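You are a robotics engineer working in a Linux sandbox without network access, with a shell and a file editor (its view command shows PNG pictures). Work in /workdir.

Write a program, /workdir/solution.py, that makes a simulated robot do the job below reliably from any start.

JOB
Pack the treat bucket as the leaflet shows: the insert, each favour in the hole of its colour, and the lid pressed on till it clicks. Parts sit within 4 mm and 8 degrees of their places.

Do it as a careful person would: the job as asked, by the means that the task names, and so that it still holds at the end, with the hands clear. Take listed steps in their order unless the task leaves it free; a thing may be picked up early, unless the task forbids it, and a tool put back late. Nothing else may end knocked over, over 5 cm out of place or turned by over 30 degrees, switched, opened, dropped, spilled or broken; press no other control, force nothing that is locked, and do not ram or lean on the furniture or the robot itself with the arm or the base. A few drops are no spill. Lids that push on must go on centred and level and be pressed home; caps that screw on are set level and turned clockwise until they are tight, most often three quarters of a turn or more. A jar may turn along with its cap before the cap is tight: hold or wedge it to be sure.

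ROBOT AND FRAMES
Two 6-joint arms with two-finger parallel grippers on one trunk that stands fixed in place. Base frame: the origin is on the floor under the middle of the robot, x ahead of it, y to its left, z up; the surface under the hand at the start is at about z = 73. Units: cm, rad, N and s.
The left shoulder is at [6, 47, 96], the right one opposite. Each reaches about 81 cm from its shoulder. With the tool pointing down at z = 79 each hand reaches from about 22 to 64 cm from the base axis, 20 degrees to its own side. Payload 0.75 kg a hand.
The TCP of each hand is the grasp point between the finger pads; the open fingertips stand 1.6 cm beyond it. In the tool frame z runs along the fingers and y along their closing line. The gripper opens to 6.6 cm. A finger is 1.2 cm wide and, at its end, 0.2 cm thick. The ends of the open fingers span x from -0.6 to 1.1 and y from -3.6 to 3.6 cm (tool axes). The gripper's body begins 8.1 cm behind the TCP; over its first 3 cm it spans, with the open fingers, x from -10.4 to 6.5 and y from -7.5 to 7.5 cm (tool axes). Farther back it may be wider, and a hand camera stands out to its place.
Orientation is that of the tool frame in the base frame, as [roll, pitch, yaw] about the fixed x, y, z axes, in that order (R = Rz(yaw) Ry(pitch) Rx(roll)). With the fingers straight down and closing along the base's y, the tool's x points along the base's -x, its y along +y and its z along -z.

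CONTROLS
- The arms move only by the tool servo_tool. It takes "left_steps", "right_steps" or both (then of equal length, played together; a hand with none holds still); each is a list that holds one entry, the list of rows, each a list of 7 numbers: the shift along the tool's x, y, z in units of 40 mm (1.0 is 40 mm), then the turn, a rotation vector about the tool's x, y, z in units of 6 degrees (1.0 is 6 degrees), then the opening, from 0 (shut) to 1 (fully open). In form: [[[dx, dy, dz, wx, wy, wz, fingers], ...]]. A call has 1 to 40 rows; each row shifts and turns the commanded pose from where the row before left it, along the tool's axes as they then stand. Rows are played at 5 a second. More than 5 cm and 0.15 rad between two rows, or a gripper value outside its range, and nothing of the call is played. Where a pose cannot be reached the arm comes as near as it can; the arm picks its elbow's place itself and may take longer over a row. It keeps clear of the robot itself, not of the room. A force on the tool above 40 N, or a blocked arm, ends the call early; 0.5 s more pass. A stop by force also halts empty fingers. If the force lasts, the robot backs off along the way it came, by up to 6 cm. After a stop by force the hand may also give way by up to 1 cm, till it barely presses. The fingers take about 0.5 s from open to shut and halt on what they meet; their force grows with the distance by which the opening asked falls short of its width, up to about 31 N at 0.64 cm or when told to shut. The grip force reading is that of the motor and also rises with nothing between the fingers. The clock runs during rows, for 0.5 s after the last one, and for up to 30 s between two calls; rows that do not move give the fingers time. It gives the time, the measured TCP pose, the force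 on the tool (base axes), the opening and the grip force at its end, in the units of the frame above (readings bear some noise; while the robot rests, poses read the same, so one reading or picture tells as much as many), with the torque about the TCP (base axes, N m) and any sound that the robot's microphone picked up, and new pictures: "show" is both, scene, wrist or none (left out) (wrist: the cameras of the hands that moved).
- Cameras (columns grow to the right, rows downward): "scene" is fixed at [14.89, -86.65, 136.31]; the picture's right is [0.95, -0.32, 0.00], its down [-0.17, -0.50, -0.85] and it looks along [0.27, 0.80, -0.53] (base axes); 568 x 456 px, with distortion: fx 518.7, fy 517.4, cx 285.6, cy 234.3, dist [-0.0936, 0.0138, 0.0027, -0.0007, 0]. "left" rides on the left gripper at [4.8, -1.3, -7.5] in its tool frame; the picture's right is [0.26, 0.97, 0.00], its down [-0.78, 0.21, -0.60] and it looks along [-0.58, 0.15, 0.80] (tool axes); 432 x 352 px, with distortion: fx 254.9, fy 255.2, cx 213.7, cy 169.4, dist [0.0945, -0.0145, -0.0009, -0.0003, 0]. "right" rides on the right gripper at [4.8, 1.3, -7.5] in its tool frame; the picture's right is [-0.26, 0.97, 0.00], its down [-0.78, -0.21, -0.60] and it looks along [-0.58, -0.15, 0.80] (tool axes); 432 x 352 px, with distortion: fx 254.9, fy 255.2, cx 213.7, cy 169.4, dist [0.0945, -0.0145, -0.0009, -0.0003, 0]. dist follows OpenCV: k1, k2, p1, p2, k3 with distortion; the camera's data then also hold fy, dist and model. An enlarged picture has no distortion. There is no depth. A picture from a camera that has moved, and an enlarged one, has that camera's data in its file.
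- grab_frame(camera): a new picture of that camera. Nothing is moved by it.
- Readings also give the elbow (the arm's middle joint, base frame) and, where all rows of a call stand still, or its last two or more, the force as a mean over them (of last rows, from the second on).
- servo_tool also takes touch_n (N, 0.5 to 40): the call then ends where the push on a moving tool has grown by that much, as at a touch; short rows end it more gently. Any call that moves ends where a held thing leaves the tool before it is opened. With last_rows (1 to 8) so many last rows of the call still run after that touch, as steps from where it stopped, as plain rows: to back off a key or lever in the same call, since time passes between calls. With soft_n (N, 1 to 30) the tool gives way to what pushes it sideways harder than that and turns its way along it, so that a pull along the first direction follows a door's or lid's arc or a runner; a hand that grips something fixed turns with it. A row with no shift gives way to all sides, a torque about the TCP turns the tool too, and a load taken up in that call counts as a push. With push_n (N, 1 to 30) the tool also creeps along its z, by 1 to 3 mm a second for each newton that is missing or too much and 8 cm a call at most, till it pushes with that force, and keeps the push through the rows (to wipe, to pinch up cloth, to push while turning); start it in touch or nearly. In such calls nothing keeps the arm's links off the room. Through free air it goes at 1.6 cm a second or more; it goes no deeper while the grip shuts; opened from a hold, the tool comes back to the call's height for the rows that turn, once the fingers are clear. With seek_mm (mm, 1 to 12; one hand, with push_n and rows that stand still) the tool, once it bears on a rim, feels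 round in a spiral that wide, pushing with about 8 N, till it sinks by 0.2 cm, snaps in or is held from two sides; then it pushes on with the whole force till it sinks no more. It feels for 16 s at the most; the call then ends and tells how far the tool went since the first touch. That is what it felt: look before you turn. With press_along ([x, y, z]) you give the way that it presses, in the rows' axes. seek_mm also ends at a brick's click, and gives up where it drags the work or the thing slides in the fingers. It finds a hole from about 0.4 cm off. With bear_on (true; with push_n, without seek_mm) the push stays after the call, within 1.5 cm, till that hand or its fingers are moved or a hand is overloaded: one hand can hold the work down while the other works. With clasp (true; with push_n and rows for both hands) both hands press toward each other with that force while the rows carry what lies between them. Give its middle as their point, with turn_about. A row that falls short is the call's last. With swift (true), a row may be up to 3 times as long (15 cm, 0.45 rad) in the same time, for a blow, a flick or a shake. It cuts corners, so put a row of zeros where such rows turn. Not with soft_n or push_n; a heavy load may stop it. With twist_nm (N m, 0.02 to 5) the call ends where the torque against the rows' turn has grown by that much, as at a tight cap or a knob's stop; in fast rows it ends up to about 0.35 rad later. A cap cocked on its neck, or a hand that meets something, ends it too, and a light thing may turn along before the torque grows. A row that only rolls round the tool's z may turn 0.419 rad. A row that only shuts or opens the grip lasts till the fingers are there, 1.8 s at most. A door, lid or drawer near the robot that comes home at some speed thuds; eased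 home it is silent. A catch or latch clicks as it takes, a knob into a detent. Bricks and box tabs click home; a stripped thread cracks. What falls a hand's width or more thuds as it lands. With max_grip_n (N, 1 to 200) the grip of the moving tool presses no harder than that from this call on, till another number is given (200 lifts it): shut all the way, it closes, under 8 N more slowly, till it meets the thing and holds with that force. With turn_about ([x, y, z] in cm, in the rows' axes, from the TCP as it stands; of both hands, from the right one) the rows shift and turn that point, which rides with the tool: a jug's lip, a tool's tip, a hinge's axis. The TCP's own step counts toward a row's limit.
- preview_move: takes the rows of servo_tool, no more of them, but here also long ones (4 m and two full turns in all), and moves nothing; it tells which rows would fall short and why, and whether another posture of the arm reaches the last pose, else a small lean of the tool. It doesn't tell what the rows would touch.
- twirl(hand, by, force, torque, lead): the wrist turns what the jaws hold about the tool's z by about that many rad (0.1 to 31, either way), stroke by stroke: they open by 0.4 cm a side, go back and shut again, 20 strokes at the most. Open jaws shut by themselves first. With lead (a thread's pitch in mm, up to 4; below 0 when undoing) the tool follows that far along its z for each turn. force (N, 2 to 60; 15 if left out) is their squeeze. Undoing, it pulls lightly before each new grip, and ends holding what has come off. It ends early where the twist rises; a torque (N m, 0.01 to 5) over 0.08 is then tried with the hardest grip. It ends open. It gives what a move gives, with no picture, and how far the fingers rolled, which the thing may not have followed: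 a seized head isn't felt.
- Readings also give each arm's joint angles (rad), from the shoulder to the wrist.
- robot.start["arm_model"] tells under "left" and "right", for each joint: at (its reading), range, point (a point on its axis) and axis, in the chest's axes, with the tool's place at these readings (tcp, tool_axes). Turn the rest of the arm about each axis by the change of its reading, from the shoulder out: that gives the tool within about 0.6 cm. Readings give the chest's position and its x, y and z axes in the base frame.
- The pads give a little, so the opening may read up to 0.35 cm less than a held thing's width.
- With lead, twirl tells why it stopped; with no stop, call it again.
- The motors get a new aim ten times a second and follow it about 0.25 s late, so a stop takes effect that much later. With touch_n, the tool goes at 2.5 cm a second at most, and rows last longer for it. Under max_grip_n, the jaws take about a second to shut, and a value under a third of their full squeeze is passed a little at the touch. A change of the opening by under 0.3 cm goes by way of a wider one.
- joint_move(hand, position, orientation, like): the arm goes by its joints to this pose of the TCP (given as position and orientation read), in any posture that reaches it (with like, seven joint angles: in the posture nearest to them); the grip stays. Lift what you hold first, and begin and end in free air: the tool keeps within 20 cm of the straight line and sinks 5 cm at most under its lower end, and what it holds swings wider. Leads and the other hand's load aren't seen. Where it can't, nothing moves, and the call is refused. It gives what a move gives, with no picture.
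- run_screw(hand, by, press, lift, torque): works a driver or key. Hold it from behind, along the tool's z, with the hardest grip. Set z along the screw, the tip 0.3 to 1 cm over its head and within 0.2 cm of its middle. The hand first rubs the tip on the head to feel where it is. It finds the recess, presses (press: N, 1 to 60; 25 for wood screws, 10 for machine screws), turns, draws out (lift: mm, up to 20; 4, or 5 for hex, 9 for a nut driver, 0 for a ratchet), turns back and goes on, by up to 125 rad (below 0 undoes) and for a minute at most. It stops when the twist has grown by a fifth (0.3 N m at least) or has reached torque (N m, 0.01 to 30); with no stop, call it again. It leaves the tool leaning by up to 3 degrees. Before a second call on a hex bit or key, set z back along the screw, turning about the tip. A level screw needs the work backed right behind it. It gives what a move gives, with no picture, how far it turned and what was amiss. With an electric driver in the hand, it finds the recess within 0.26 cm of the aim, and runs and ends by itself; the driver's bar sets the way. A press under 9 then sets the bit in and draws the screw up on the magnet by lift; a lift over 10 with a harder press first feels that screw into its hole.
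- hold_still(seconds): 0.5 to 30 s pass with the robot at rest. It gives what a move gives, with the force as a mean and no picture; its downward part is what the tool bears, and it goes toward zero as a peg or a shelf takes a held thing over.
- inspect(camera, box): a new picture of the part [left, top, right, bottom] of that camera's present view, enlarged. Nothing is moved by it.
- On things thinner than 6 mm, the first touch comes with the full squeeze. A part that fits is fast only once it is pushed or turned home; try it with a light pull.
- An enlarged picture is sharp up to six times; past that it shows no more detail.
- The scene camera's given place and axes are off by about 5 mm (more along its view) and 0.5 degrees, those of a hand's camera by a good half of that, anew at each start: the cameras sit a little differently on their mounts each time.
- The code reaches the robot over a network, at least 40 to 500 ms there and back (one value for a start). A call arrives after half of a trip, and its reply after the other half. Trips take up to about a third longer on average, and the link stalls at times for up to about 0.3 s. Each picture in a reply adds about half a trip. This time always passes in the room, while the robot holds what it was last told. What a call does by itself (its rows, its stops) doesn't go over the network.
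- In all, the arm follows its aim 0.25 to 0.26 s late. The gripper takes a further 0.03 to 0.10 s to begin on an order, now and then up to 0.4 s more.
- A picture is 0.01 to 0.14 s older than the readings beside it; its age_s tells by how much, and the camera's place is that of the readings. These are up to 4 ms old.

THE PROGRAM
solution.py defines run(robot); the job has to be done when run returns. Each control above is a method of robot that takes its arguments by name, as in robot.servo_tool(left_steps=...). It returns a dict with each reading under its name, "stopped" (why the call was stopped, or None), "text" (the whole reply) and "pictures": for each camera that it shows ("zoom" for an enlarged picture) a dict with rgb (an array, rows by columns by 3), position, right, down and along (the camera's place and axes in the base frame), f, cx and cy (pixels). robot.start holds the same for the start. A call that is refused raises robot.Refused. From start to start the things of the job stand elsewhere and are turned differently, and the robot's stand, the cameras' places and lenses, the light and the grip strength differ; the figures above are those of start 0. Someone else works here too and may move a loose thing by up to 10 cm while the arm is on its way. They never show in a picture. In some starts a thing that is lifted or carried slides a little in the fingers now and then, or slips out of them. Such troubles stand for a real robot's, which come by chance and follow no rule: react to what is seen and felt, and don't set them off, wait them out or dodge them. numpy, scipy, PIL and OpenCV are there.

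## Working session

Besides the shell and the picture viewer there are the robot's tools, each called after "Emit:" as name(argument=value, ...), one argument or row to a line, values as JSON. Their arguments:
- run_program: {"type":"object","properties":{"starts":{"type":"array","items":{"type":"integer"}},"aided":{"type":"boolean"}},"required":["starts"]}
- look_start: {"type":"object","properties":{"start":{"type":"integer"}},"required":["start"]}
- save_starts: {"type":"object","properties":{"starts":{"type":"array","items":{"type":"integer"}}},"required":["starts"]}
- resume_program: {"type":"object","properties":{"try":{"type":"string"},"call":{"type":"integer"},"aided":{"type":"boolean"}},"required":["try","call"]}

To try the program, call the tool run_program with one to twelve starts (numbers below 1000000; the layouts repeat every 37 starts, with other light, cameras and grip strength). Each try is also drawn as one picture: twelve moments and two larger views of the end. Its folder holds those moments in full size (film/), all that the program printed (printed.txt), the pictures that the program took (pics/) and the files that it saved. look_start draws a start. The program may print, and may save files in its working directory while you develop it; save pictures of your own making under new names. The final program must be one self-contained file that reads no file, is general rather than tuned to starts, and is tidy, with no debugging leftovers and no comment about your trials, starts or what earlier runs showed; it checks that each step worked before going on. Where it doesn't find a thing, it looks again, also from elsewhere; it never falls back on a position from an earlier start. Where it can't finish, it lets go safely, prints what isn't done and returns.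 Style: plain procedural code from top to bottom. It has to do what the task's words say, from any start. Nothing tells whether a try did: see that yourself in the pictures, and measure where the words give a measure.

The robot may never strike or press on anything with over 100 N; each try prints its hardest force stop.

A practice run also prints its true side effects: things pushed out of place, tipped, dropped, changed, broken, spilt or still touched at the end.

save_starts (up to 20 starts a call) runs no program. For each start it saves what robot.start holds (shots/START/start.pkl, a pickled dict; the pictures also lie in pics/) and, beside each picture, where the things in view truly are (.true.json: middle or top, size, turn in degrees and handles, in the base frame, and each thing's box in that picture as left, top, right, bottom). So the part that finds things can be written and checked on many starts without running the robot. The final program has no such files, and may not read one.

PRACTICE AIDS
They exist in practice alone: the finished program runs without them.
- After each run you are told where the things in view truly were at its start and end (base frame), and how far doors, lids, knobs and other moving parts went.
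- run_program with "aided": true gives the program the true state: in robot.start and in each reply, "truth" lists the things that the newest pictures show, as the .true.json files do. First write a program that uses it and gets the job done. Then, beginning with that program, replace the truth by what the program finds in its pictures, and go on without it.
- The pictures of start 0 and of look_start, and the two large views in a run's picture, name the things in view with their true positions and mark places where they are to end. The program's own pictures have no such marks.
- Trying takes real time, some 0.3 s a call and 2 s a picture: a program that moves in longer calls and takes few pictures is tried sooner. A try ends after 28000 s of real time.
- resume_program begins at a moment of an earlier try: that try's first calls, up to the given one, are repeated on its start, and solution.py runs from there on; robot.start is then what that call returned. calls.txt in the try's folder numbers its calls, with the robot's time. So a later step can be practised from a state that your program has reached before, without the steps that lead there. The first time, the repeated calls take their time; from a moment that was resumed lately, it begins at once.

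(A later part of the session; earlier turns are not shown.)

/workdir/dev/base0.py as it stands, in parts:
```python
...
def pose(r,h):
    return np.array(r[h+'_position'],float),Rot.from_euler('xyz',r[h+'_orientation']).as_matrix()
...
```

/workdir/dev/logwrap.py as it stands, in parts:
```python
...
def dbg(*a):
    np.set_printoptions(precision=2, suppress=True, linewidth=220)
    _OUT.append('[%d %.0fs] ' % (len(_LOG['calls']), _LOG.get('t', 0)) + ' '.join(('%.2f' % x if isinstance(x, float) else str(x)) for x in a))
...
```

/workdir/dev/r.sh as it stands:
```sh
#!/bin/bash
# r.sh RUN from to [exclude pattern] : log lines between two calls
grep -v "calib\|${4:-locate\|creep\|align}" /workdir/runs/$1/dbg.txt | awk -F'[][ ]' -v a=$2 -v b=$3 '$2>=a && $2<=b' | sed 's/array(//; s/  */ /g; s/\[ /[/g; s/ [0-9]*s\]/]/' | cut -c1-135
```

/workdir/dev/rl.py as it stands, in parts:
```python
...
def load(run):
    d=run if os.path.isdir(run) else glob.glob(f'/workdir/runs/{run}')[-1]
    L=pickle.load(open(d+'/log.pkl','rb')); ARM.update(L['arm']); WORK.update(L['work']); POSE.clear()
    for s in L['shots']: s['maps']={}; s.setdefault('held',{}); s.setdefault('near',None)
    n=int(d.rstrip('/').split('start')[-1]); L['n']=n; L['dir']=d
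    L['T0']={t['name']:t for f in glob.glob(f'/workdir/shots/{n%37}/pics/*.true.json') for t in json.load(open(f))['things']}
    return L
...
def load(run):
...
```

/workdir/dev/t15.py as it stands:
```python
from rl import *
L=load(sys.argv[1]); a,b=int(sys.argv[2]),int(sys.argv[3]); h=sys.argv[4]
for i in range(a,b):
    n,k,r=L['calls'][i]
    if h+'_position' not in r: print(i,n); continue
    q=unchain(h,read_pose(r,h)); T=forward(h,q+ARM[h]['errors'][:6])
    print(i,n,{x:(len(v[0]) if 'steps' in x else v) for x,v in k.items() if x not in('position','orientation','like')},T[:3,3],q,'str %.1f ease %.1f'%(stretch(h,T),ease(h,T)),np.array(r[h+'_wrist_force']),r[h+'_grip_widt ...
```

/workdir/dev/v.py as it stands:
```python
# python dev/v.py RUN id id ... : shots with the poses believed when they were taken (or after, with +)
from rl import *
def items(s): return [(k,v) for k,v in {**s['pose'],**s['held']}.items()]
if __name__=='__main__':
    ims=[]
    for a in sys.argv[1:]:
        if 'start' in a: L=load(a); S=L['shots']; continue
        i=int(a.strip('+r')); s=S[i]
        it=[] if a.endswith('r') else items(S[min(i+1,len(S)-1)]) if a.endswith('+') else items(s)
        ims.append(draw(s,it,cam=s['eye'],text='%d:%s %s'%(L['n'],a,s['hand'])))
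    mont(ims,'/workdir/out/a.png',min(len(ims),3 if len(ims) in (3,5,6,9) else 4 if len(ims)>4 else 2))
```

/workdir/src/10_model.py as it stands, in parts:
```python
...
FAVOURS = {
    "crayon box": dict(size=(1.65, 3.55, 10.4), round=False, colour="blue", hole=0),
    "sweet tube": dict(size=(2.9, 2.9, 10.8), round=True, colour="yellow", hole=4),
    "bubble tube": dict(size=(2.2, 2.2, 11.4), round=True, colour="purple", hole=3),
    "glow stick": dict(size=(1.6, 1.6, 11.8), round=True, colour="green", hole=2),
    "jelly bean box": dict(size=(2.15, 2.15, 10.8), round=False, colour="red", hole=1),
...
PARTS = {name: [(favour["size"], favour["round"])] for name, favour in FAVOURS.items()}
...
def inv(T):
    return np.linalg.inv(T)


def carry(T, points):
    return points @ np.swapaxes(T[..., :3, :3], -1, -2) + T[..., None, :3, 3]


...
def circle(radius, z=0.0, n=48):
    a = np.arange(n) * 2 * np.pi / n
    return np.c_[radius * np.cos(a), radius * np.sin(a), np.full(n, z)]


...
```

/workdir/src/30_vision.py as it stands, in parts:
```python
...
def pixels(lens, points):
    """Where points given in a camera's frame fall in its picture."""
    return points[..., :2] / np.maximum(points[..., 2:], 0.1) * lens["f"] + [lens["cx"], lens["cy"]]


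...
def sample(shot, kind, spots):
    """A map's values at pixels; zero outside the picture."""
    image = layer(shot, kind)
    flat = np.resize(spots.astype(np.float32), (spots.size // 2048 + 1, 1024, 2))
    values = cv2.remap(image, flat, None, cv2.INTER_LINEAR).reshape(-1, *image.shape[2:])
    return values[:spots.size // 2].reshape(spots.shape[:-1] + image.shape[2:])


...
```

```bash
cd /workdir; cat > dev/inj.sh <<'E'
#!/bin/bash
# inj.sh RUN [n]: what followed each injected drop
grep -v "creep\|align\|aim\| load \|landed\|gripped\|calib\|REACH" /workdir/runs/$1/dbg.txt | awk '/INJECT [a-z]/{on=1} on{print} /at its place|SOUND/{c++; if(on&&$0~/at its place/) on=0}' | sed 's/array(//g; s/  */ /g; s/\[ /[/g' | cut -c1-${3:-150} | head -${2:-40}
E
chmod +x dev/inj.sh; for s in 8 17; do echo == $s; dev/inj.sh 020_start$s 45; done
```

```text
== 8
[166 342s] INJECT insert over 0 2 [34.23 -14.95 84.96]
[167 344s] SOUND heard thud
[175 353s] hover failed 1.50 [0.16 0.2 2.66]
[175 353s] PUT FAILED 0.00
[175 353s] DROPPED insert 0.00 [34.49 -14.96 77.46]
[176 353s] sight right insert [61] [0.07 0.16 -0. ] [0.33 -0.08 0.14] [0.99]
[176 353s] at its place insert [-0.17 -0.1 -0. ] [0.33 -0.08 0.14]
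[410 692s] INJECT bubble tube over 0 3 [35.06 -10.19 90.79]
[411 696s] SOUND heard thud
[415 698s] PUT FAILED 0.00
[415 698s] DROPPED bubble tube 0.00 [32.76 -9.55 90.86]
[416 698s] sight right bubble tube [120] [0.14 0.15 0.07] [-0.13 0.81 0. ] [0.34]
[418 709s] sight right bubble tube [121] [-0.32 0.41 0.03] [-0.18 -0.04 -0. ] [0.16]
[420 712s] sight right bubble tube [122] [-0.49 -0.2 -0.09] [0.06 0.3 0. ] [0.48]
[422 717s] sight right bubble tube [123] [0.11 0.75 0.09] [0.1 -0.08 0. ] [0.16]
[429 729s] locate bubble tube [26.65 -1.96 74.43] [-0.69 0.73 -0.02] 0.04
[433 739s] in bucket bubble tube [127, 128] ([36.48, -8.8 , 75.39]), [-0.27, -0.26, 0.93])) 0.75
[435 745s] sight right bubble tube [129] [-0.21 -0.56 0.08] [0.55 -2.78 -0. ] [0.82 0.56]
[437 749s] sight right bubble tube [129, 130] [0.3 -0.15 -0.21] [2.75 0.47 -0. ] [0.82 0.59]
[440 759s] sight right bubble tube [129, 130, 131] [-0.21 0.29 0.04] [-2.22 0.06 -0. ] [0.8 0.59]
[440 759s] at its place bubble tube [0.14 -0.04 -0.01] [2.24 19.55 -7.36]
[648 1069s] INJECT jelly bean box transit 7 20 [29.54 -0.45 76.33]
[649 1074s] SOUND heard thud
[651 1074s] PUT FAILED 0.00
[651 1074s] DROPPED jelly bean box 0.00 [37.08 -18.44 90.76]
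[652 1074s] sight right jelly bean box [187] [0.08 -0.52 -0.09] [0.43 -0.45 0.43] [0.62]
[652 1074s] at its place jelly bean box [-0.54 0.12 -0.09] [0.43 -0.45 0.43]
[669 1099s] INJECT lid over 0 10 [30.19 -19.15 96.82]
[673 1111s] PUT FAILED 0.00
[673 1111s] DROPPED lid 0.00 [34.9 -14.39 88.66]
[673 1111s] CHOOSE lid 2.42 right True ([34.53, -14.62, 87.6 ]), 0)
[676 1117s] sight right lid [196] [0.2 -0.33 -0.15] [0.37 -0.3 -0. ] [0.06]
[678 1122s] sight right lid [197] [0.22 0.13 0.31] [0.32 -0.53 0. ] [0.15]
[680 1128s] sight right lid [198] [0.05 0.18 -0. ] [-0. -0.06 -0. ] [0.04]
[687 1138s] locate lid None None 0.00
[691 1146s] in bucket lid [202, 203] None 0.00
[705 1176s] locate lid [29.48 -24.73 74.11] [0. 0.01 1. ] 0.24
[719 1204s] locate lid None None 0.00
[733 1232s] locate lid [28.94 -24.4 73.94] [0. 0. 1.] 0.29
[733 1232s] CHOOSE lid 2.42 right True ([34.53, -14.62, 87.6 ]), 0)
[736 1237s] sight right lid [222] [0.15 0.13 0.04] [-0.13 0.09 0. ] [0.06]
[738 1241s] sight right lid [223] [0.35 0.07 0.37] [-0.16 -0.61 0. ] [0.14]
[740 1245s] sight right lid [224] [0.08 0.2 0.01] [-0.29 -0.99 0. ] [0.1]
[747 1257s] locate lid None None 0.00
[751 1267s] in bucket lid [228, 229] None 0.00
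== 17
[98 247s] INJECT insert over 0 2 [38.36 -4.33 88.47]
[99 249s] SOUND heard thud
[111 264s] hover failed 1.50 [0.22 -0.37 3.04]
[111 264s] PUT FAILED 0.00
[111 264s] DROPPED insert 0.00 [38.64 -4.91 77.84]
[112 264s] sight left insert [40] [0.09 -0.03 0.02] [-0.28 -0.52 0.07] [0.93]
[112 264s] at its place insert [-0.12 0.1 0.02] [-0.28 -0.52 0.07]
[227 437s] INJECT sweet tube over 0 7 [32.51 -2.89 90.11]
[228 441s] SOUND heard thud
[232 448s] PUT FAILED 0.00
[232 448s] DROPPED sweet tube 0.00 [35.13 -1.74 81.01]
[233 448s] sight left sweet tube [71] [0.14 0.33 -0.13] [-0. 0.21 0. ] [0.38]
[236 458s] sight right sweet tube [72] [0.04 -0.12 -0.07] [-0.13 0.25 0. ] [0.28]
[238 461s] sight right sweet tube [73] [0.13 0.34 0.04] [-0.27 0.09 0. ] [0.18]
[240 465s] sight right sweet tube [74] [0.42 -0.13 -0.05] [-0.04 0.12 -0. ] [0.16]
[247 477s] locate sweet tube [20.2 15.78 75.3 ] [0.57 -0.82 0.01] 0.08
[251 486s] in bucket sweet tube [78, 79] ([35.09, 5.08, 83.68]), [-0.23, -0.8 , 0.55])) 0.41
[254 497s] sight left sweet tube [80] [-2.39 -8.77 5.8 ] [175.09 0. 0.47] [0.2 0.21]
[256 501s] sight left sweet tube [80, 81] [-2.44 -9.03 5.55] [175.07 0. 0.79] [0.13 0.18]
[258 508s] sight left sweet tube [80, 81, 82] [-2.34 -8.57 6.19] [175.01 -0.01 2.14] [0.11 0.15]
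[271 534s] locate sweet tube [36.44 1.03 73.88] [-0.01 0. 1. ] 0.33
[285 566s] locate sweet tube [37.74 0.39 73.94] [-0. 0. 1.] 0.54
[288 578s] sight left sweet tube [95] [0.26 -0.31 0. ] [0.03 0.03 0. ] [0.11]
[290 584s] sight left sweet tube [96] [-0.68 0.46 -0.14] [-0.25 -0.06 -0. ] [0.39]
[292 590s] sight left sweet tube [97] [0.47 0.82 0.03] [-0.16 0.02 -0. ] [0.1]
[292 590s] locate sweet tube [36.54 -0.52 73.94] [-0. 0. 1.] 0.48
[295 604s] sight right sweet tube [98] [-0.21 -0.26 -0.02] [0. -0.06 -0. ] [0.23]
[297 609s] sight right sweet tube [99] [-0.14 0.28 0.02] [-0.15 -0.25 -0. ] [0.29]
[299 617s] sight right sweet tube [100] [1.02 0.12 -0.05] [-0.05 0.21 -0. ] [0.14]
[313 649s] locate sweet tube [35. 1.37 73.93] [0. -0. 1.] 0.66
[316 658s] sight left sweet tube [107] [-0.24 0.1 0.02] [0.02 0.15 0. ] [0.11]
[318 664s] sight left sweet tube [108] [0.16 0.12 0. ] [-0. 0. -0.] [0.02]
[320 670s] sight left sweet tube [109] [-0.17 0.74 -0.03] [-0.06 0.04 0. ] [0.1]
[320 670s] locate sweet tube [33.81 -1.17 73.98] [0. -0. 1.] 0.60
[323 682s] sight right sweet tube [110] [-0.07 -0.36 -0.19] [0.1 -0.01 0. ] [0.34]
[325 686s] sight right sweet tube [111] [-0.41 -0.74 0.03] [-0. -0.36 -0. ] [0.19]
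[327 689s] sight right sweet tube [112] [0.24 0.36 -0.12] [0.16 0.28 -0. ] [0.33]
[327 689s] CHOOSE sweet tube 16.74 right False ([52.16, -20.4 , 73.9 ]), 25)
[330 695s] sight right sweet tube [113] [-0.33 0.01 0.01] [-0.08 0.01 0. ] [0.14]
[332 699s] sight right sweet tube [114] [0.04 -0.31 -0.02] [-0.04 -0.12 0. ] [0.26]
[334 704s] sight right sweet tube [115] [0.04 0.55 0.05] [-0.08 -0.03 0. ] [0.14]
[341 715s] locate sweet tube [32.86 -2.62 74.04] [0.01 0. 1. ] 0.44
[343 720s] sight right sweet tube [119] [-0.01 -0.58 -0.04] [-0.31 0.5 -0. ] [0.38]
[345 725s] sight right sweet tube [120] [0.01 -0.36 0.17] [0.03 0.22 -0. ] [0.39]
[347 728s] sight right sweet tube [121] [-0.04 -0.14 -0.03] [0.08 0.44 -0. ] [0.32]
```

```bash
cd /workdir; grep -n "INJECT\|at its place\|CHOOSE\|in bucket" runs/020_start17/dbg.txt | sed 's/array(//g; s/  */ /g; s/\[ /[/g' | cut -c1-140 | tail -22; grep -B3 "at its place bubble" runs/020_start17/dbg.txt | sed 's/array(//g; s/  */ /g; s/\[ /[/g'| cut -c1-140; cd dev; python v.py 020_start8 187r 187+ 131r 131+ 020_start17 78r 79r 71r 73r
```

```text
110:[204 397s] at its place crayon box [-0.08 -0.02 -0.07] [0.2 -0.05 -0.1 ]
111:[204 397s] CHOOSE sweet tube 3.60 left True ([35.17, -1.44, 75.13]), 0)
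117:[227 437s] INJECT sweet tube over 0 7 [32.51 -2.89 90.11]
128:[251 486s] in bucket sweet tube [78, 79] ([35.09, 5.08, 83.68]), [-0.23, -0.8 , 0.55])) 0.41
149:[327 689s] CHOOSE sweet tube 16.74 right False ([52.16, -20.4 , 73.9 ]), 25)
158:[351 736s] in bucket sweet tube [122, 123] ([32.91, -2.9 , 80.27]), [-0. , -0.01, 1. ])) 0.81
160:[353 742s] CHOOSE sweet tube 2.63 right True ([35.15, -1.61, 74.85]), -5)
187:[402 807s] at its place sweet tube [-0.02 0.04 -0.04] [-0.22 -0.27 0.05]
188:[402 807s] CHOOSE bubble tube 6.37 left True ([40.37, -0.44, 75.06]), -10)
192:[416 840s] INJECT bubble tube transit 6 16 [54.16 11.88 76.82]
197:[420 845s] at its place bubble tube [0.11 -0.15 -0.14] [0.7 0.29 -0. ]
198:[420 845s] CHOOSE glow stick 6.42 left False ([25.76, 5.7 , 73.9 ]), 0)
210:[449 890s] CHOOSE glow stick 0.65 right True ([43.04, -5.16, 75.06]), 5)
242:[507 967s] at its place glow stick [0.09 -0.07 0.19] [0.42 -0.01 0.21]
243:[507 967s] CHOOSE jelly bean box 6.52 left False ([26.05, 4.48, 73.9 ]), 5)
257:[538 1019s] CHOOSE jelly bean box 1.56 right True ([39.46, -9.15, 75.09]), 0)
284:[591 1090s] at its place jelly bean box [0.15 -0.13 0.02] [-0.55 0.26 -0.74]
285:[591 1090s] CHOOSE lid 1.38 right True ([38.42, -4.54, 87.6 ]), 0)
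291:[608 1115s] INJECT lid over 0 9 [35.38 -9.39 96.46]
295:[614 1130s] CHOOSE lid 2.43 right True ([38.45, -4.64, 87.6 ]), 0)
300:[632 1165s] in bucket lid [199, 200] ([35.14, -10. , 87.83]), [-0.06, -0.09, 0.99])) 0.76
302:[634 1168s] CHOOSE lid 3.43 right True ([38.45, -4.64, 87.6 ]), 0)
[419 845s] PUT FAILED 0.00
[419 845s] DROPPED bubble tube 0.00 [40.43 -0.51 90.99]
[420 845s] sight left bubble tube [144] [0.02 -0.11 -0.14] [0.7 0.29 -0. ] [0.6]
[420 845s] at its place bubble tube [0.11 -0.15 -0.14] [0.7 0.29 -0. ]
```

View /workdir/out/a.png

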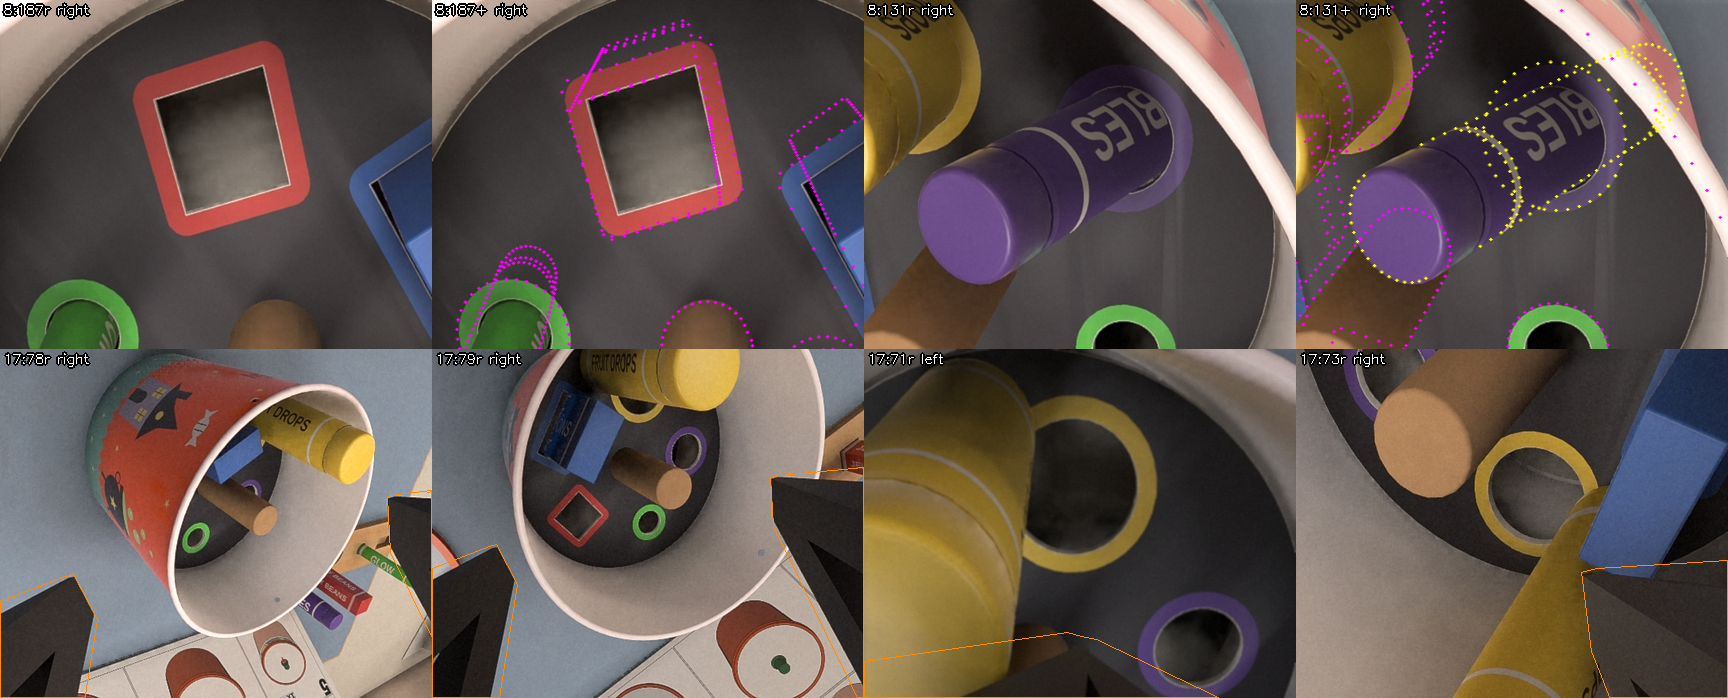

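```bash
cd /workdir; f(){ echo == $1; grep "INJECT [a-z]\|at its place\|CHOOSE\|in bucket\|locate\|STOPPED\|NO ROUTE\|approach failed\|DROPPED" runs/020_start$1/dbg.txt | awk '/INJECT/{on=1} on' | sed 's/array(//g; s/  */ /g; s/\[ /[/g' | cut -c1-125 | head -$2; }; f 6 26 | grep -v "at its\|CHOOSE [cjg]"; f 31 40 | grep -i "jelly\|=="; f 28 34
```

```text
== 6
[150 295s] INJECT insert over 0 2 [44.02 -18.95 90.55]
[165 312s] DROPPED insert 0.00 [44.28 -19.01 77.49]
[277 442s] CHOOSE sweet tube 7.39 left False ([29.49, -10.86, 73.9 ]), 35)
[313 490s] CHOOSE sweet tube 1.43 right True ([42.05, -23.33, 75.03]), 0)
[330 518s] INJECT sweet tube over 0 3 [42.15 -23.29 90.81]
[335 523s] DROPPED sweet tube 0.00 [44.33 -24.52 90.88]
[336 523s] CHOOSE bubble tube 6.45 right False ([54.89, -33.42, 73.9 ]), 25)
[350 546s] INJECT bubble tube transit 6 16 [54.46 -3.84 76.32]
[354 553s] DROPPED bubble tube 0.00 [54.75 -33.41 77.36]
[354 553s] CHOOSE bubble tube 0.80 right True ([39.62, -18.59, 75.03]), 0)
[368 580s] locate bubble tube None None 0.00
[372 590s] in bucket bubble tube [117, 118] ([39.67, -20. , 75.45]), [-0.15, 0.27, 0.95])) 0.41
[392 630s] locate bubble tube None None 0.00
[406 656s] locate bubble tube [50.78 -66.92 74.58] [0.87 0.49 0.01] 0.52
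[412 672s] locate bubble tube [50.78 -67.3 74.44] [0.79 0.62 -0. ] 0.46
[432 710s] locate bubble tube [49.31 -12.26 74.65] [0.51 -0.86 -0.04] 0.86
[438 728s] CHOOSE bubble tube inf None False None
== 31
[439 652s] CHOOSE jelly bean box 6.72 left False ([30.57, -1.51, 73.9 ]), 30)
[456 683s] INJECT jelly bean box transit 4 15 [54.45 6.8 76.47]
[460 691s] DROPPED jelly bean box 0.00 [30.48 -1.55 77.53]
[460 691s] CHOOSE jelly bean box 1.69 right True ([46.65, -13.71, 75.04]), 0)
[475 723s] locate jelly bean box [47.21 -16.18 73.91] [-0. 0. 1.] 0.31
[479 732s] in bucket jelly bean box [131, 132] ([48.19, -13.84, 77.44]), [-0.4 , -0.13, 0.91])) 0.39
[493 762s] locate jelly bean box [65.86 10.08 74.25] [-0.97 -0.24 0.08] 0.61
[500 782s] locate jelly bean box [64.09 9.37 75.03] [-0.96 -0.27 -0.01] 0.43
[519 820s] locate jelly bean box [64.68 9.47 75.43] [-0.96 -0.27 0.09] 0.66
[526 840s] locate jelly bean box [65.61 9.91 75.21] [-0.96 -0.27 0.1 ] 0.56
[532 857s] CHOOSE jelly bean box inf None False None
[532 857s] CHOOSE jelly bean box inf None False None
== 28
[276 407s] INJECT sweet tube transit 11 20 [30.36 1.58 76.37]
[279 412s] DROPPED sweet tube 0.00 [38.47 -15.31 90.75]
[293 434s] locate sweet tube None None 0.00
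[297 441s] in bucket sweet tube [90, 91] ([35.04, -6.78, 81.82]), [-0.62, -0.78, 0.01])) 0.93
[303 454s] at its place sweet tube [1.31 -7.76 1.35] [-3.17 90.02 2.23]
[303 454s] CHOOSE sweet tube inf None False None
[303 454s] CHOOSE bubble tube 6.23 left False ([28.82, 1.44, 73.9 ]), 25)
[332 494s] CHOOSE bubble tube 0.30 right True ([33.57, -17.79, 75.11]), 0)
[339 508s] locate lid [54.02 -37.02 73.94] [0.01 0. 1. ] 0.07
[388 555s] at its place bubble tube [0.06 -0.03 0.16] [0.6 -0.09 -0.01]
[388 555s] CHOOSE glow stick 5.46 left False ([30.03, 1.17, 73.9 ]), 0)
[421 600s] CHOOSE glow stick 0.97 right True ([29.81, -13.98, 74.98]), 0)
[477 664s] STOPPED stopped in row 1 (right hand): the force on the tool passed its limit at 40 N (the readings are from after
[495 690s] locate glow stick [38.11 -14.75 73.52] [0. -0. 1.] 0.41
[501 701s] locate glow stick [30.84 -16.63 73.66] [-0. -0. 1.] 0.39
[505 710s] in bucket glow stick [144, 145] ([30.03, -16.61, 81.04]), [0.95, 0.3 , 0. ])) 0.92
[511 721s] at its place glow stick [4.94 -3.31 0.17] [7.19 89. -3.81]
[511 721s] CHOOSE glow stick inf None False None
[511 721s] CHOOSE jelly bean box 6.33 left False ([25.83, -0.15, 73.9 ]), 15)
[544 767s] CHOOSE jelly bean box 3.94 right True ([32.18, -9.08, 75.05]), 0)
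[560 798s] INJECT jelly bean box over 0 3 [32.09 -9.09 90.91]
[565 803s] DROPPED jelly bean box 0.00 [29.75 -9.89 91.11]
[566 803s] at its place jelly bean box [0.44 0.56 -0.03] [-0.61 -0.07 8.53]
[566 803s] CHOOSE sweet tube inf None False None
[566 803s] CHOOSE glow stick inf None False None
```

```bash
cd /workdir; f(){ echo == $1; grep "INJECT [a-z]\|at its place\|CHOOSE\|in bucket\|STOPPED\|NO ROUTE\|approach failed\|DROPPED\|MOVED\|gripped" runs/020_start$1/dbg.txt | awk '/INJECT/{on=1} on' | sed 's/array(//g; s/  */ /g; s/\[ /[/g' | cut -c1-115 | head -$2; }; f 11 26; f 36 50 | grep -v "CHOOSE [cjbs]\|gripped [cjbs]"; grep STOPPED -B2 runs/020_start5/dbg.txt runs/020_start20/dbg.txt | cut -c1-200
```

```text
== 11
[262 414s] INJECT sweet tube over 0 3 [37.51 -10.31 90.83]
[267 419s] DROPPED sweet tube 0.00 [35.63 -11.85 90.89]
[285 457s] in bucket sweet tube [84, 85] ([36.03, -10.1 , 81.8 ]), [0.52, -0.85, 0.01])) 0.81
[291 471s] at its place sweet tube [4.35 -0.3 1.33] [-17.18 88.17 3.6 ]
[291 471s] CHOOSE sweet tube inf None False None
[291 471s] CHOOSE bubble tube 6.21 left False ([31.86, -0.92, 73.9 ]), 25)
[305 493s] gripped bubble tube 2.04 [0.23 -0.01 0.37 -0. 0.01 -0. ]
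[324 514s] CHOOSE bubble tube 0.79 right True ([42.98, -9.23, 74.97]), -5)
[336 538s] gripped bubble tube 2.06 [0.07 -0.14 0.25 0. 0. -0. ]
[337 540s] INJECT bubble tube transit 10 25 [31.75 -1.09 76.6 ]
[341 551s] DROPPED bubble tube 0.00 [43.04 -9.34 91.06]
[359 580s] in bucket bubble tube [109, 110] ([43.67, -8. , 78.68]), [-0.01, -0.63, 0.77])) 0.49
[385 636s] at its place bubble tube [1.07 4.17 -5.62] [-1.22 90.44 0.72]
[385 636s] CHOOSE bubble tube inf None False None
[385 636s] CHOOSE glow stick 5.47 left False ([30.11, -2.77, 73.9 ]), 0)
[397 661s] gripped glow stick 1.46 [-0.02 -0.04 0.24 -0. 0. -0. ]
[415 681s] CHOOSE glow stick 0.37 right True ([45.71, -13.91, 74.95]), 0)
[429 706s] gripped glow stick 1.45 [-0.14 0.1 0.07 -0. 0. -0. ]
[473 746s] at its place glow stick [0.06 -0.14 0.16] [0.19 0.59 -0.11]
[473 746s] CHOOSE jelly bean box 6.06 left False ([28.83, -1.03, 73.9 ]), 15)
[488 770s] gripped jelly bean box 2.09 [-0.23 0.01 -0.1 0. -0. -0. ]
[507 793s] CHOOSE jelly bean box 4.59 right True ([42.17, -17.88, 74.81]), 0)
[521 817s] gripped jelly bean box 2.09 [-0.16 0.13 -0.33 -0. -0. 0. ]
[626 955s] CHOOSE jelly bean box 4.11 right True ([41.99, -17.86, 74.88]), 0)
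[637 970s] gripped jelly bean box 2.09 [-0.09 0. -0.09 0. 0. 0.01]
[817 1148s] MOVED bucket [-4.45 -1.21 0.12] [272, 273]
== 36
[278 510s] INJECT sweet tube transit 10 19 [60.07 -3.17 76.61]
[282 520s] DROPPED sweet tube 0.00 [31.93 -4.48 77.54]
[400 733s] at its place sweet tube [0.02 -0.23 0.07] [-0.17 0.32 -0.07]
[492 879s] at its place bubble tube [0.01 -0.17 0.2 ] [0.15 -0.15 0.22]
[492 879s] CHOOSE glow stick 5.54 left False ([31.33, -2.41, 73.9 ]), 0)
[506 909s] gripped glow stick 1.46 [-0.01 -0.07 -0.14 0.01 -0. -0. ]
[526 938s] CHOOSE glow stick 0.36 right True ([50.47, -13.7 , 74.9 ]), 0)
[539 967s] gripped glow stick 1.49 [-0.06 0.1 -0.02 -0. 0. 0. ]
[545 977s] INJECT glow stick over 0 6 [49.51 -16.31 90.77]
[552 994s] DROPPED glow stick 0.00 [50.77 -13.43 81.25]
[553 994s] at its place glow stick [-0.29 -0.13 0.09] [0.65 0.09 -2.01]
[723 1246s] STOPPED stopped in row 1 (right hand): the force on the tool passed its limit at 42 N (the readings are
[766 1296s] STOPPED stopped in row 1 (right hand): the force on the tool passed its limit at 41 N (the readings are
[815 1376s] STOPPED stopped in row 1 (right hand): the force on the tool passed its limit at 41 N (the readings are
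[910 1503s] STOPPED stopped in row 1 (right hand): the force on the tool passed its limit at 41 N (the readings are
[950 1550s] STOPPED stopped in row 1 (right hand): the force on the tool passed its limit at 44 N (the readings are
[1004 1630s] STOPPED stopped in row 1 (right hand): the force on the tool passed its limit at 43 N (the readings ar
[1162 1827s] STOPPED stopped in row 1 (right hand): the force on the tool passed its limit at 43 N (the readings ar
[1250 1944s] at its place jelly bean box [-0.1 0.07 0.07] [0.46 -0.56 0.31]
[1250 1944s] CHOOSE lid 1.93 right True ([48.61, -10.69, 87.6 ]), 5)
[1261 1964s] gripped lid 2.08 [0.11 -0.01 0.14 -0. 0. 0. ]
[1262 1966s] INJECT lid transit 7 16 [48.75 -40.75 76.38]
[1265 1972s] DROPPED lid 0.00 [44.72 -14.61 96.81]
[1265 1972s] CHOOSE lid 2.76 right True ([48.61, -10.69, 87.6 ]), 5)
[1283 2009s] in bucket lid [337, 338] None 0.00
[1299 2045s] CHOOSE lid 1.92 right True ([48.61, -10.69, 87.6 ]), 5)
[1313 2067s] gripped lid 2.05 [-0.21 -0.13 -0.15 0.01 -0. 0.01]
runs/020_start5/dbg.txt-[473 836s]   creep [-0.09 -0.01 -0.62] [-0.22 -0.11  0.04] 0.85 [0.4 1.4 3.7]
runs/020_start5/dbg.txt-[474 837s]   creep [-0.04 -0.01 -0.79] [-0.22 -0.17 -0.01] 0.85 [-0.3  1.4  3.1]
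runs/020_start5/dbg.txt:[481 846s] STOPPED stopped in row 1 (right hand): the force on the tool passed its limit at 40 N (the readings are from after the stop); the commanded pose is now the measured 
--
runs/020_start5/dbg.txt-[650 1164s]   creep [0.1  0.11 0.87] [-0.85 -0.77  0.15] -0.02 [-0.2  2.9 17. ]
runs/020_start5/dbg.txt-[651 1166s] press {'push_n': 20} [0.24 0.21 0.8 ] [-0.75 -1.46  0.12] None
runs/020_start5/dbg.txt:[652 1174s] STOPPED stopped in row 8 (right hand): it sank and bears again, or is held from two sides; the commanded pose is now the measured one
--
runs/020_start20/dbg.txt-[902 1559s]   creep [0.1  0.05 0.35] [2.8  0.19 0.04] 0.85 [ 1.  -5.5 28.5]
runs/020_start20/dbg.txt-[903 1560s]   creep [0.09 0.04 0.24] [2.77 0.3  0.04] 0.85 [10.6  4.  34.9]
runs/020_start20/dbg.txt:[904 1562s] STOPPED stopped in row 1 (right hand): the force on the tool passed its limit at 40 N (the readings are from after the stop); the commanded pose is now the measure
```

```bash
cd /workdir; grep "INJECT" runs/020_start5/dbg.txt | cut -c1-150; dev/r.sh 020_start5 440 490 | grep -v "align\|creep" | cut -c1-150; cd dev; python t15.py 020_start5 474 483 right | cut -c1-200; cd ..; dev/r.sh 020_start20 885 909 | cut -c1-130 | tail -22
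```

```text
[0 0s] INJECT PLAN {'glow stick': 'over', 'jelly bean box': 'transit', 'lid': 'over'}
[463 824s] INJECT glow stick over 0 1 [ 34.22 -12.99  80.9 ]
[497 876s] INJECT jelly bean box transit 5 17 [49.    6.11 76.47]
[638 1149s] INJECT lid over 0 1 [ 38.38 -14.46  88.7 ]
[441] sight right glow stick [111] [0. 0.06 0.1 ] [0.16 -0.14 0. ] [1.]
[446] gripped glow stick 1.46 [-0.36 0.17 -0.37 -0.01 -0. -0. ]
[455] aim insert [116] [0.01 0.02 0.07] [-0.05 -0.17 -0.02] 0.96 [0.08 0.05 0.08]
[455] load glow stick [114, 115] [-0.04 -0.09 -0.09] [-0.16 -0.25 0. ] 0.97
[457] load glow stick [117] [0.02 -0.02 0.04] [0.28 -0.08 -0.02] 0.95
[457] aim insert [117] [0. -0.01 -0.07] [-0.02 0.17 0.11] 0.93 [0.07 0.06 0.06]
[462] aim insert [118, 119] [0.05 -0. 0.03] [0.14 -0.3 -0.07] 0.99 [0.04 0.03 0.05]
[463] INJECT glow stick over 0 1 [34.22 -12.99 80.9 ]
[481] STOPPED stopped in row 1 (right hand): the force on the tool passed its limit at 40 N (the readings are from after the stop); the
[481] landed [0.3 0.28 2.29] [0.49 0.82 -0.07]
[481] PUT FAILED 0.00
[481] DROPPED glow stick 0.00 [34.52 -12.78 77.31]
[482] sight right glow stick [120] [-0.09 0. 0.04] [-0.13 -1.35 0. ] [0.95]
[482] at its place glow stick [-0.11 -0.11 0.03] [-0.34 -1.58 -0.01]
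[482] CHOOSE jelly bean box 6.03 left False ([27.92, -2.32, 73.9 ]), 15)
[486] sight left jelly bean box [121] [-0.27 -0.07 0.19] [-0.06 0.15 -4. ] [0.95]
474 servo_tool {'right_steps': 2} [ 34.85 -13.51  89.47] [0.84 0.38 1.6  0.04 1.14 1.17] str 46.2 ease 7.7 [1.3 0.1 4.3] 0.0 None
475 servo_tool {'right_steps': 2} [ 34.95 -13.4   88.62] [0.84 0.39 1.61 0.04 1.11 1.17] str 46.1 ease 7.6 [0.1 0.8 3.5] 0.0 None
476 servo_tool {'right_steps': 2} [ 35.03 -13.23  88.21] [0.84 0.4  1.61 0.04 1.09 1.17] str 46.0 ease 7.5 [ 0.5 -1.4 17.1] 0.0 None
477 servo_tool {'right_steps': 1} [ 35.08 -13.26  88.2 ] [0.84 0.4  1.62 0.05 1.08 1.16] str 45.9 ease 7.6 [-1.3 -3.8 24.2] 0.0 None
478 servo_tool {'right_steps': 1} [ 35.08 -13.25  88.18] [0.84 0.4  1.63 0.05 1.08 1.16] str 45.8 ease 7.6 [ 0.3 -2.6 35.5] 0.0 None
479 servo_tool {'right_steps': 1} [ 35.05 -13.27  88.19] [0.84 0.4  1.62 0.04 1.08 1.17] str 45.8 ease 7.6 [-5.7 -8.1 36.6] 0.0 None
480 servo_tool {'right_steps': 1} [ 34.95 -13.17  88.27] [0.84 0.4  1.62 0.04 1.09 1.17] str 45.9 ease 7.6 [1.5 1.9 0.6] 0.0 stopped in row 1 (right hand): the force on the tool passed its limit at 40
481 inspect
482 servo_tool {'left_steps': 1} [ 34.95 -13.18  88.27] [0.84 0.4  1.62 0.04 1.09 1.17] str 45.9 ease 7.6 [1.  1.3 2. ] 0.0 None
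[904] STOPPED stopped in row 1 (right hand): the force on the tool passed its limit at 40 N (the readings are from after the stop)
```

```bash
cd /workdir/dev; export OMP_NUM_THREADS=1; cat > t39.py <<'E'
# colour share at the top of each sighted favour
from rl import *
import re
good=[]
for d in sorted(sum((glob.glob('/workdir/runs/'+p) for p in sys.argv[1:]),[])):
    L=load(d); S=L['shots']
    for line in open(d+'/dbg.txt'):
        m=re.match(r'\[(\d+) \d+s\] sight \w+ ([a-z ]+) \[([\d, ]+)\].*\[([^\]]+)\]$',line.strip())
        if not m or m[2] not in FAVOURS or max(map(float,m[4].split()))<=0.55: continue
        ids=list(map(int,m[3].split(','))); name=m[2]
        if ids[-1]+1>=len(S): continue
        nx=S[ids[-1]+1]; pose=nx['pose'].get(name)
        if pose is None: pose=S[ids[-1]]['pose'][name]
        top=circle(0.4,PARTS[name][0][0][2]-0.3,6); a=b=0
        for i in ids:
            s=S[i]; sp=pixels(s,carry(inv(s['eye'])@pose,top)); o=sample(s,'open',sp); a+=o.sum(); b+=(o*sample(s,FAVOURS[name]['colour'],sp)).sum(); s['maps']={}
        good.append((a,b/max(a,1e-6)))
        if a>0 and b/a<0.6: print(d.split('/')[-1],name,ids,m[4],'%.1f %.2f'%(a,b/a),pose[:3,3])
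g=np.array(good); print(len(g),(g[:,0]==0).sum())
E
python t39.py '018_*' '019_*' '020_*'
```

```text
019_start51 crayon box [35] 1.   0.85 0.54 0.52 6.0 0.53 [49.39 26.89 74.79]
019_start51 crayon box [35, 36] 1.01 0.84 0.42 0.4  12.0 0.51 [49.35 26.87 74.76]
019_start51 crayon box [35, 36, 37] 0.97 0.83 0.39 0.39 18.0 0.44 [49.31 26.89 74.82]
019_start51 crayon box [38] 1.01 0.85 0.49 0.48 6.0 0.19 [49.39 26.95 74.72]
019_start51 crayon box [38, 39] 1.01 0.85 0.39 0.35 12.0 0.54 [49.25 26.85 74.88]
019_start51 crayon box [38, 39, 40] 0.96 0.78 0.27 0.27 18.0 0.52 [49.23 26.83 74.91]
020_start14 crayon box [35] 0.86 1.   0.47 0.52 6.0 0.31 [49.27 26.79 74.67]
020_start14 crayon box [35, 36] 1.01 0.85 0.39 0.38 12.0 0.33 [49.27 26.8  74.67]
020_start14 crayon box [35, 36, 37] 0.85 0.69 0.25 0.24 18.0 0.25 [49.26 26.81 74.68]
020_start14 crayon box [38] 1.   0.85 0.42 0.49 6.0 0.08 [49.39 26.89 74.64]
020_start14 crayon box [38, 39] 0.96 0.83 0.38 0.38 12.0 0.34 [49.23 26.78 74.84]
020_start14 crayon box [38, 39, 40] 0.97 0.81 0.31 0.34 18.0 0.28 [49.26 26.79 74.79]
020_start14 crayon box [80] 1.   0.84 0.36 0.36 6.0 0.42 [49.34 26.8  74.68]
020_start14 crayon box [80, 81] 0.96 0.81 0.43 0.42 12.0 0.32 [49.22 26.84 74.83]
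020_start14 crayon box [80, 81, 82] 0.91 0.75 0.34 0.32 18.0 0.45 [49.21 26.83 74.85]
020_start17 bubble tube [144] 0.6 6.0 0.00 [40.39 -0.55 74.92]
020_start31 bubble tube [98] 0.91 6.0 0.60 [ 38.34 -10.38  75.1 ]
020_start36 glow stick [151] 0.56 6.0 0.00 [ 50.67 -13.85  75.07]
020_start6 bubble tube [146, 147] 1.   0.59 12.0 0.00 [ 49.28 -12.12  75.01]
020_start6 bubble tube [146, 147, 148] 0.95 0.61 18.0 0.33 [ 49.28 -12.12  75.03]
020_start8 jelly bean box [187] 0.62 6.0 0.00 [ 37.18 -18.81  74.84]
1208 1
```

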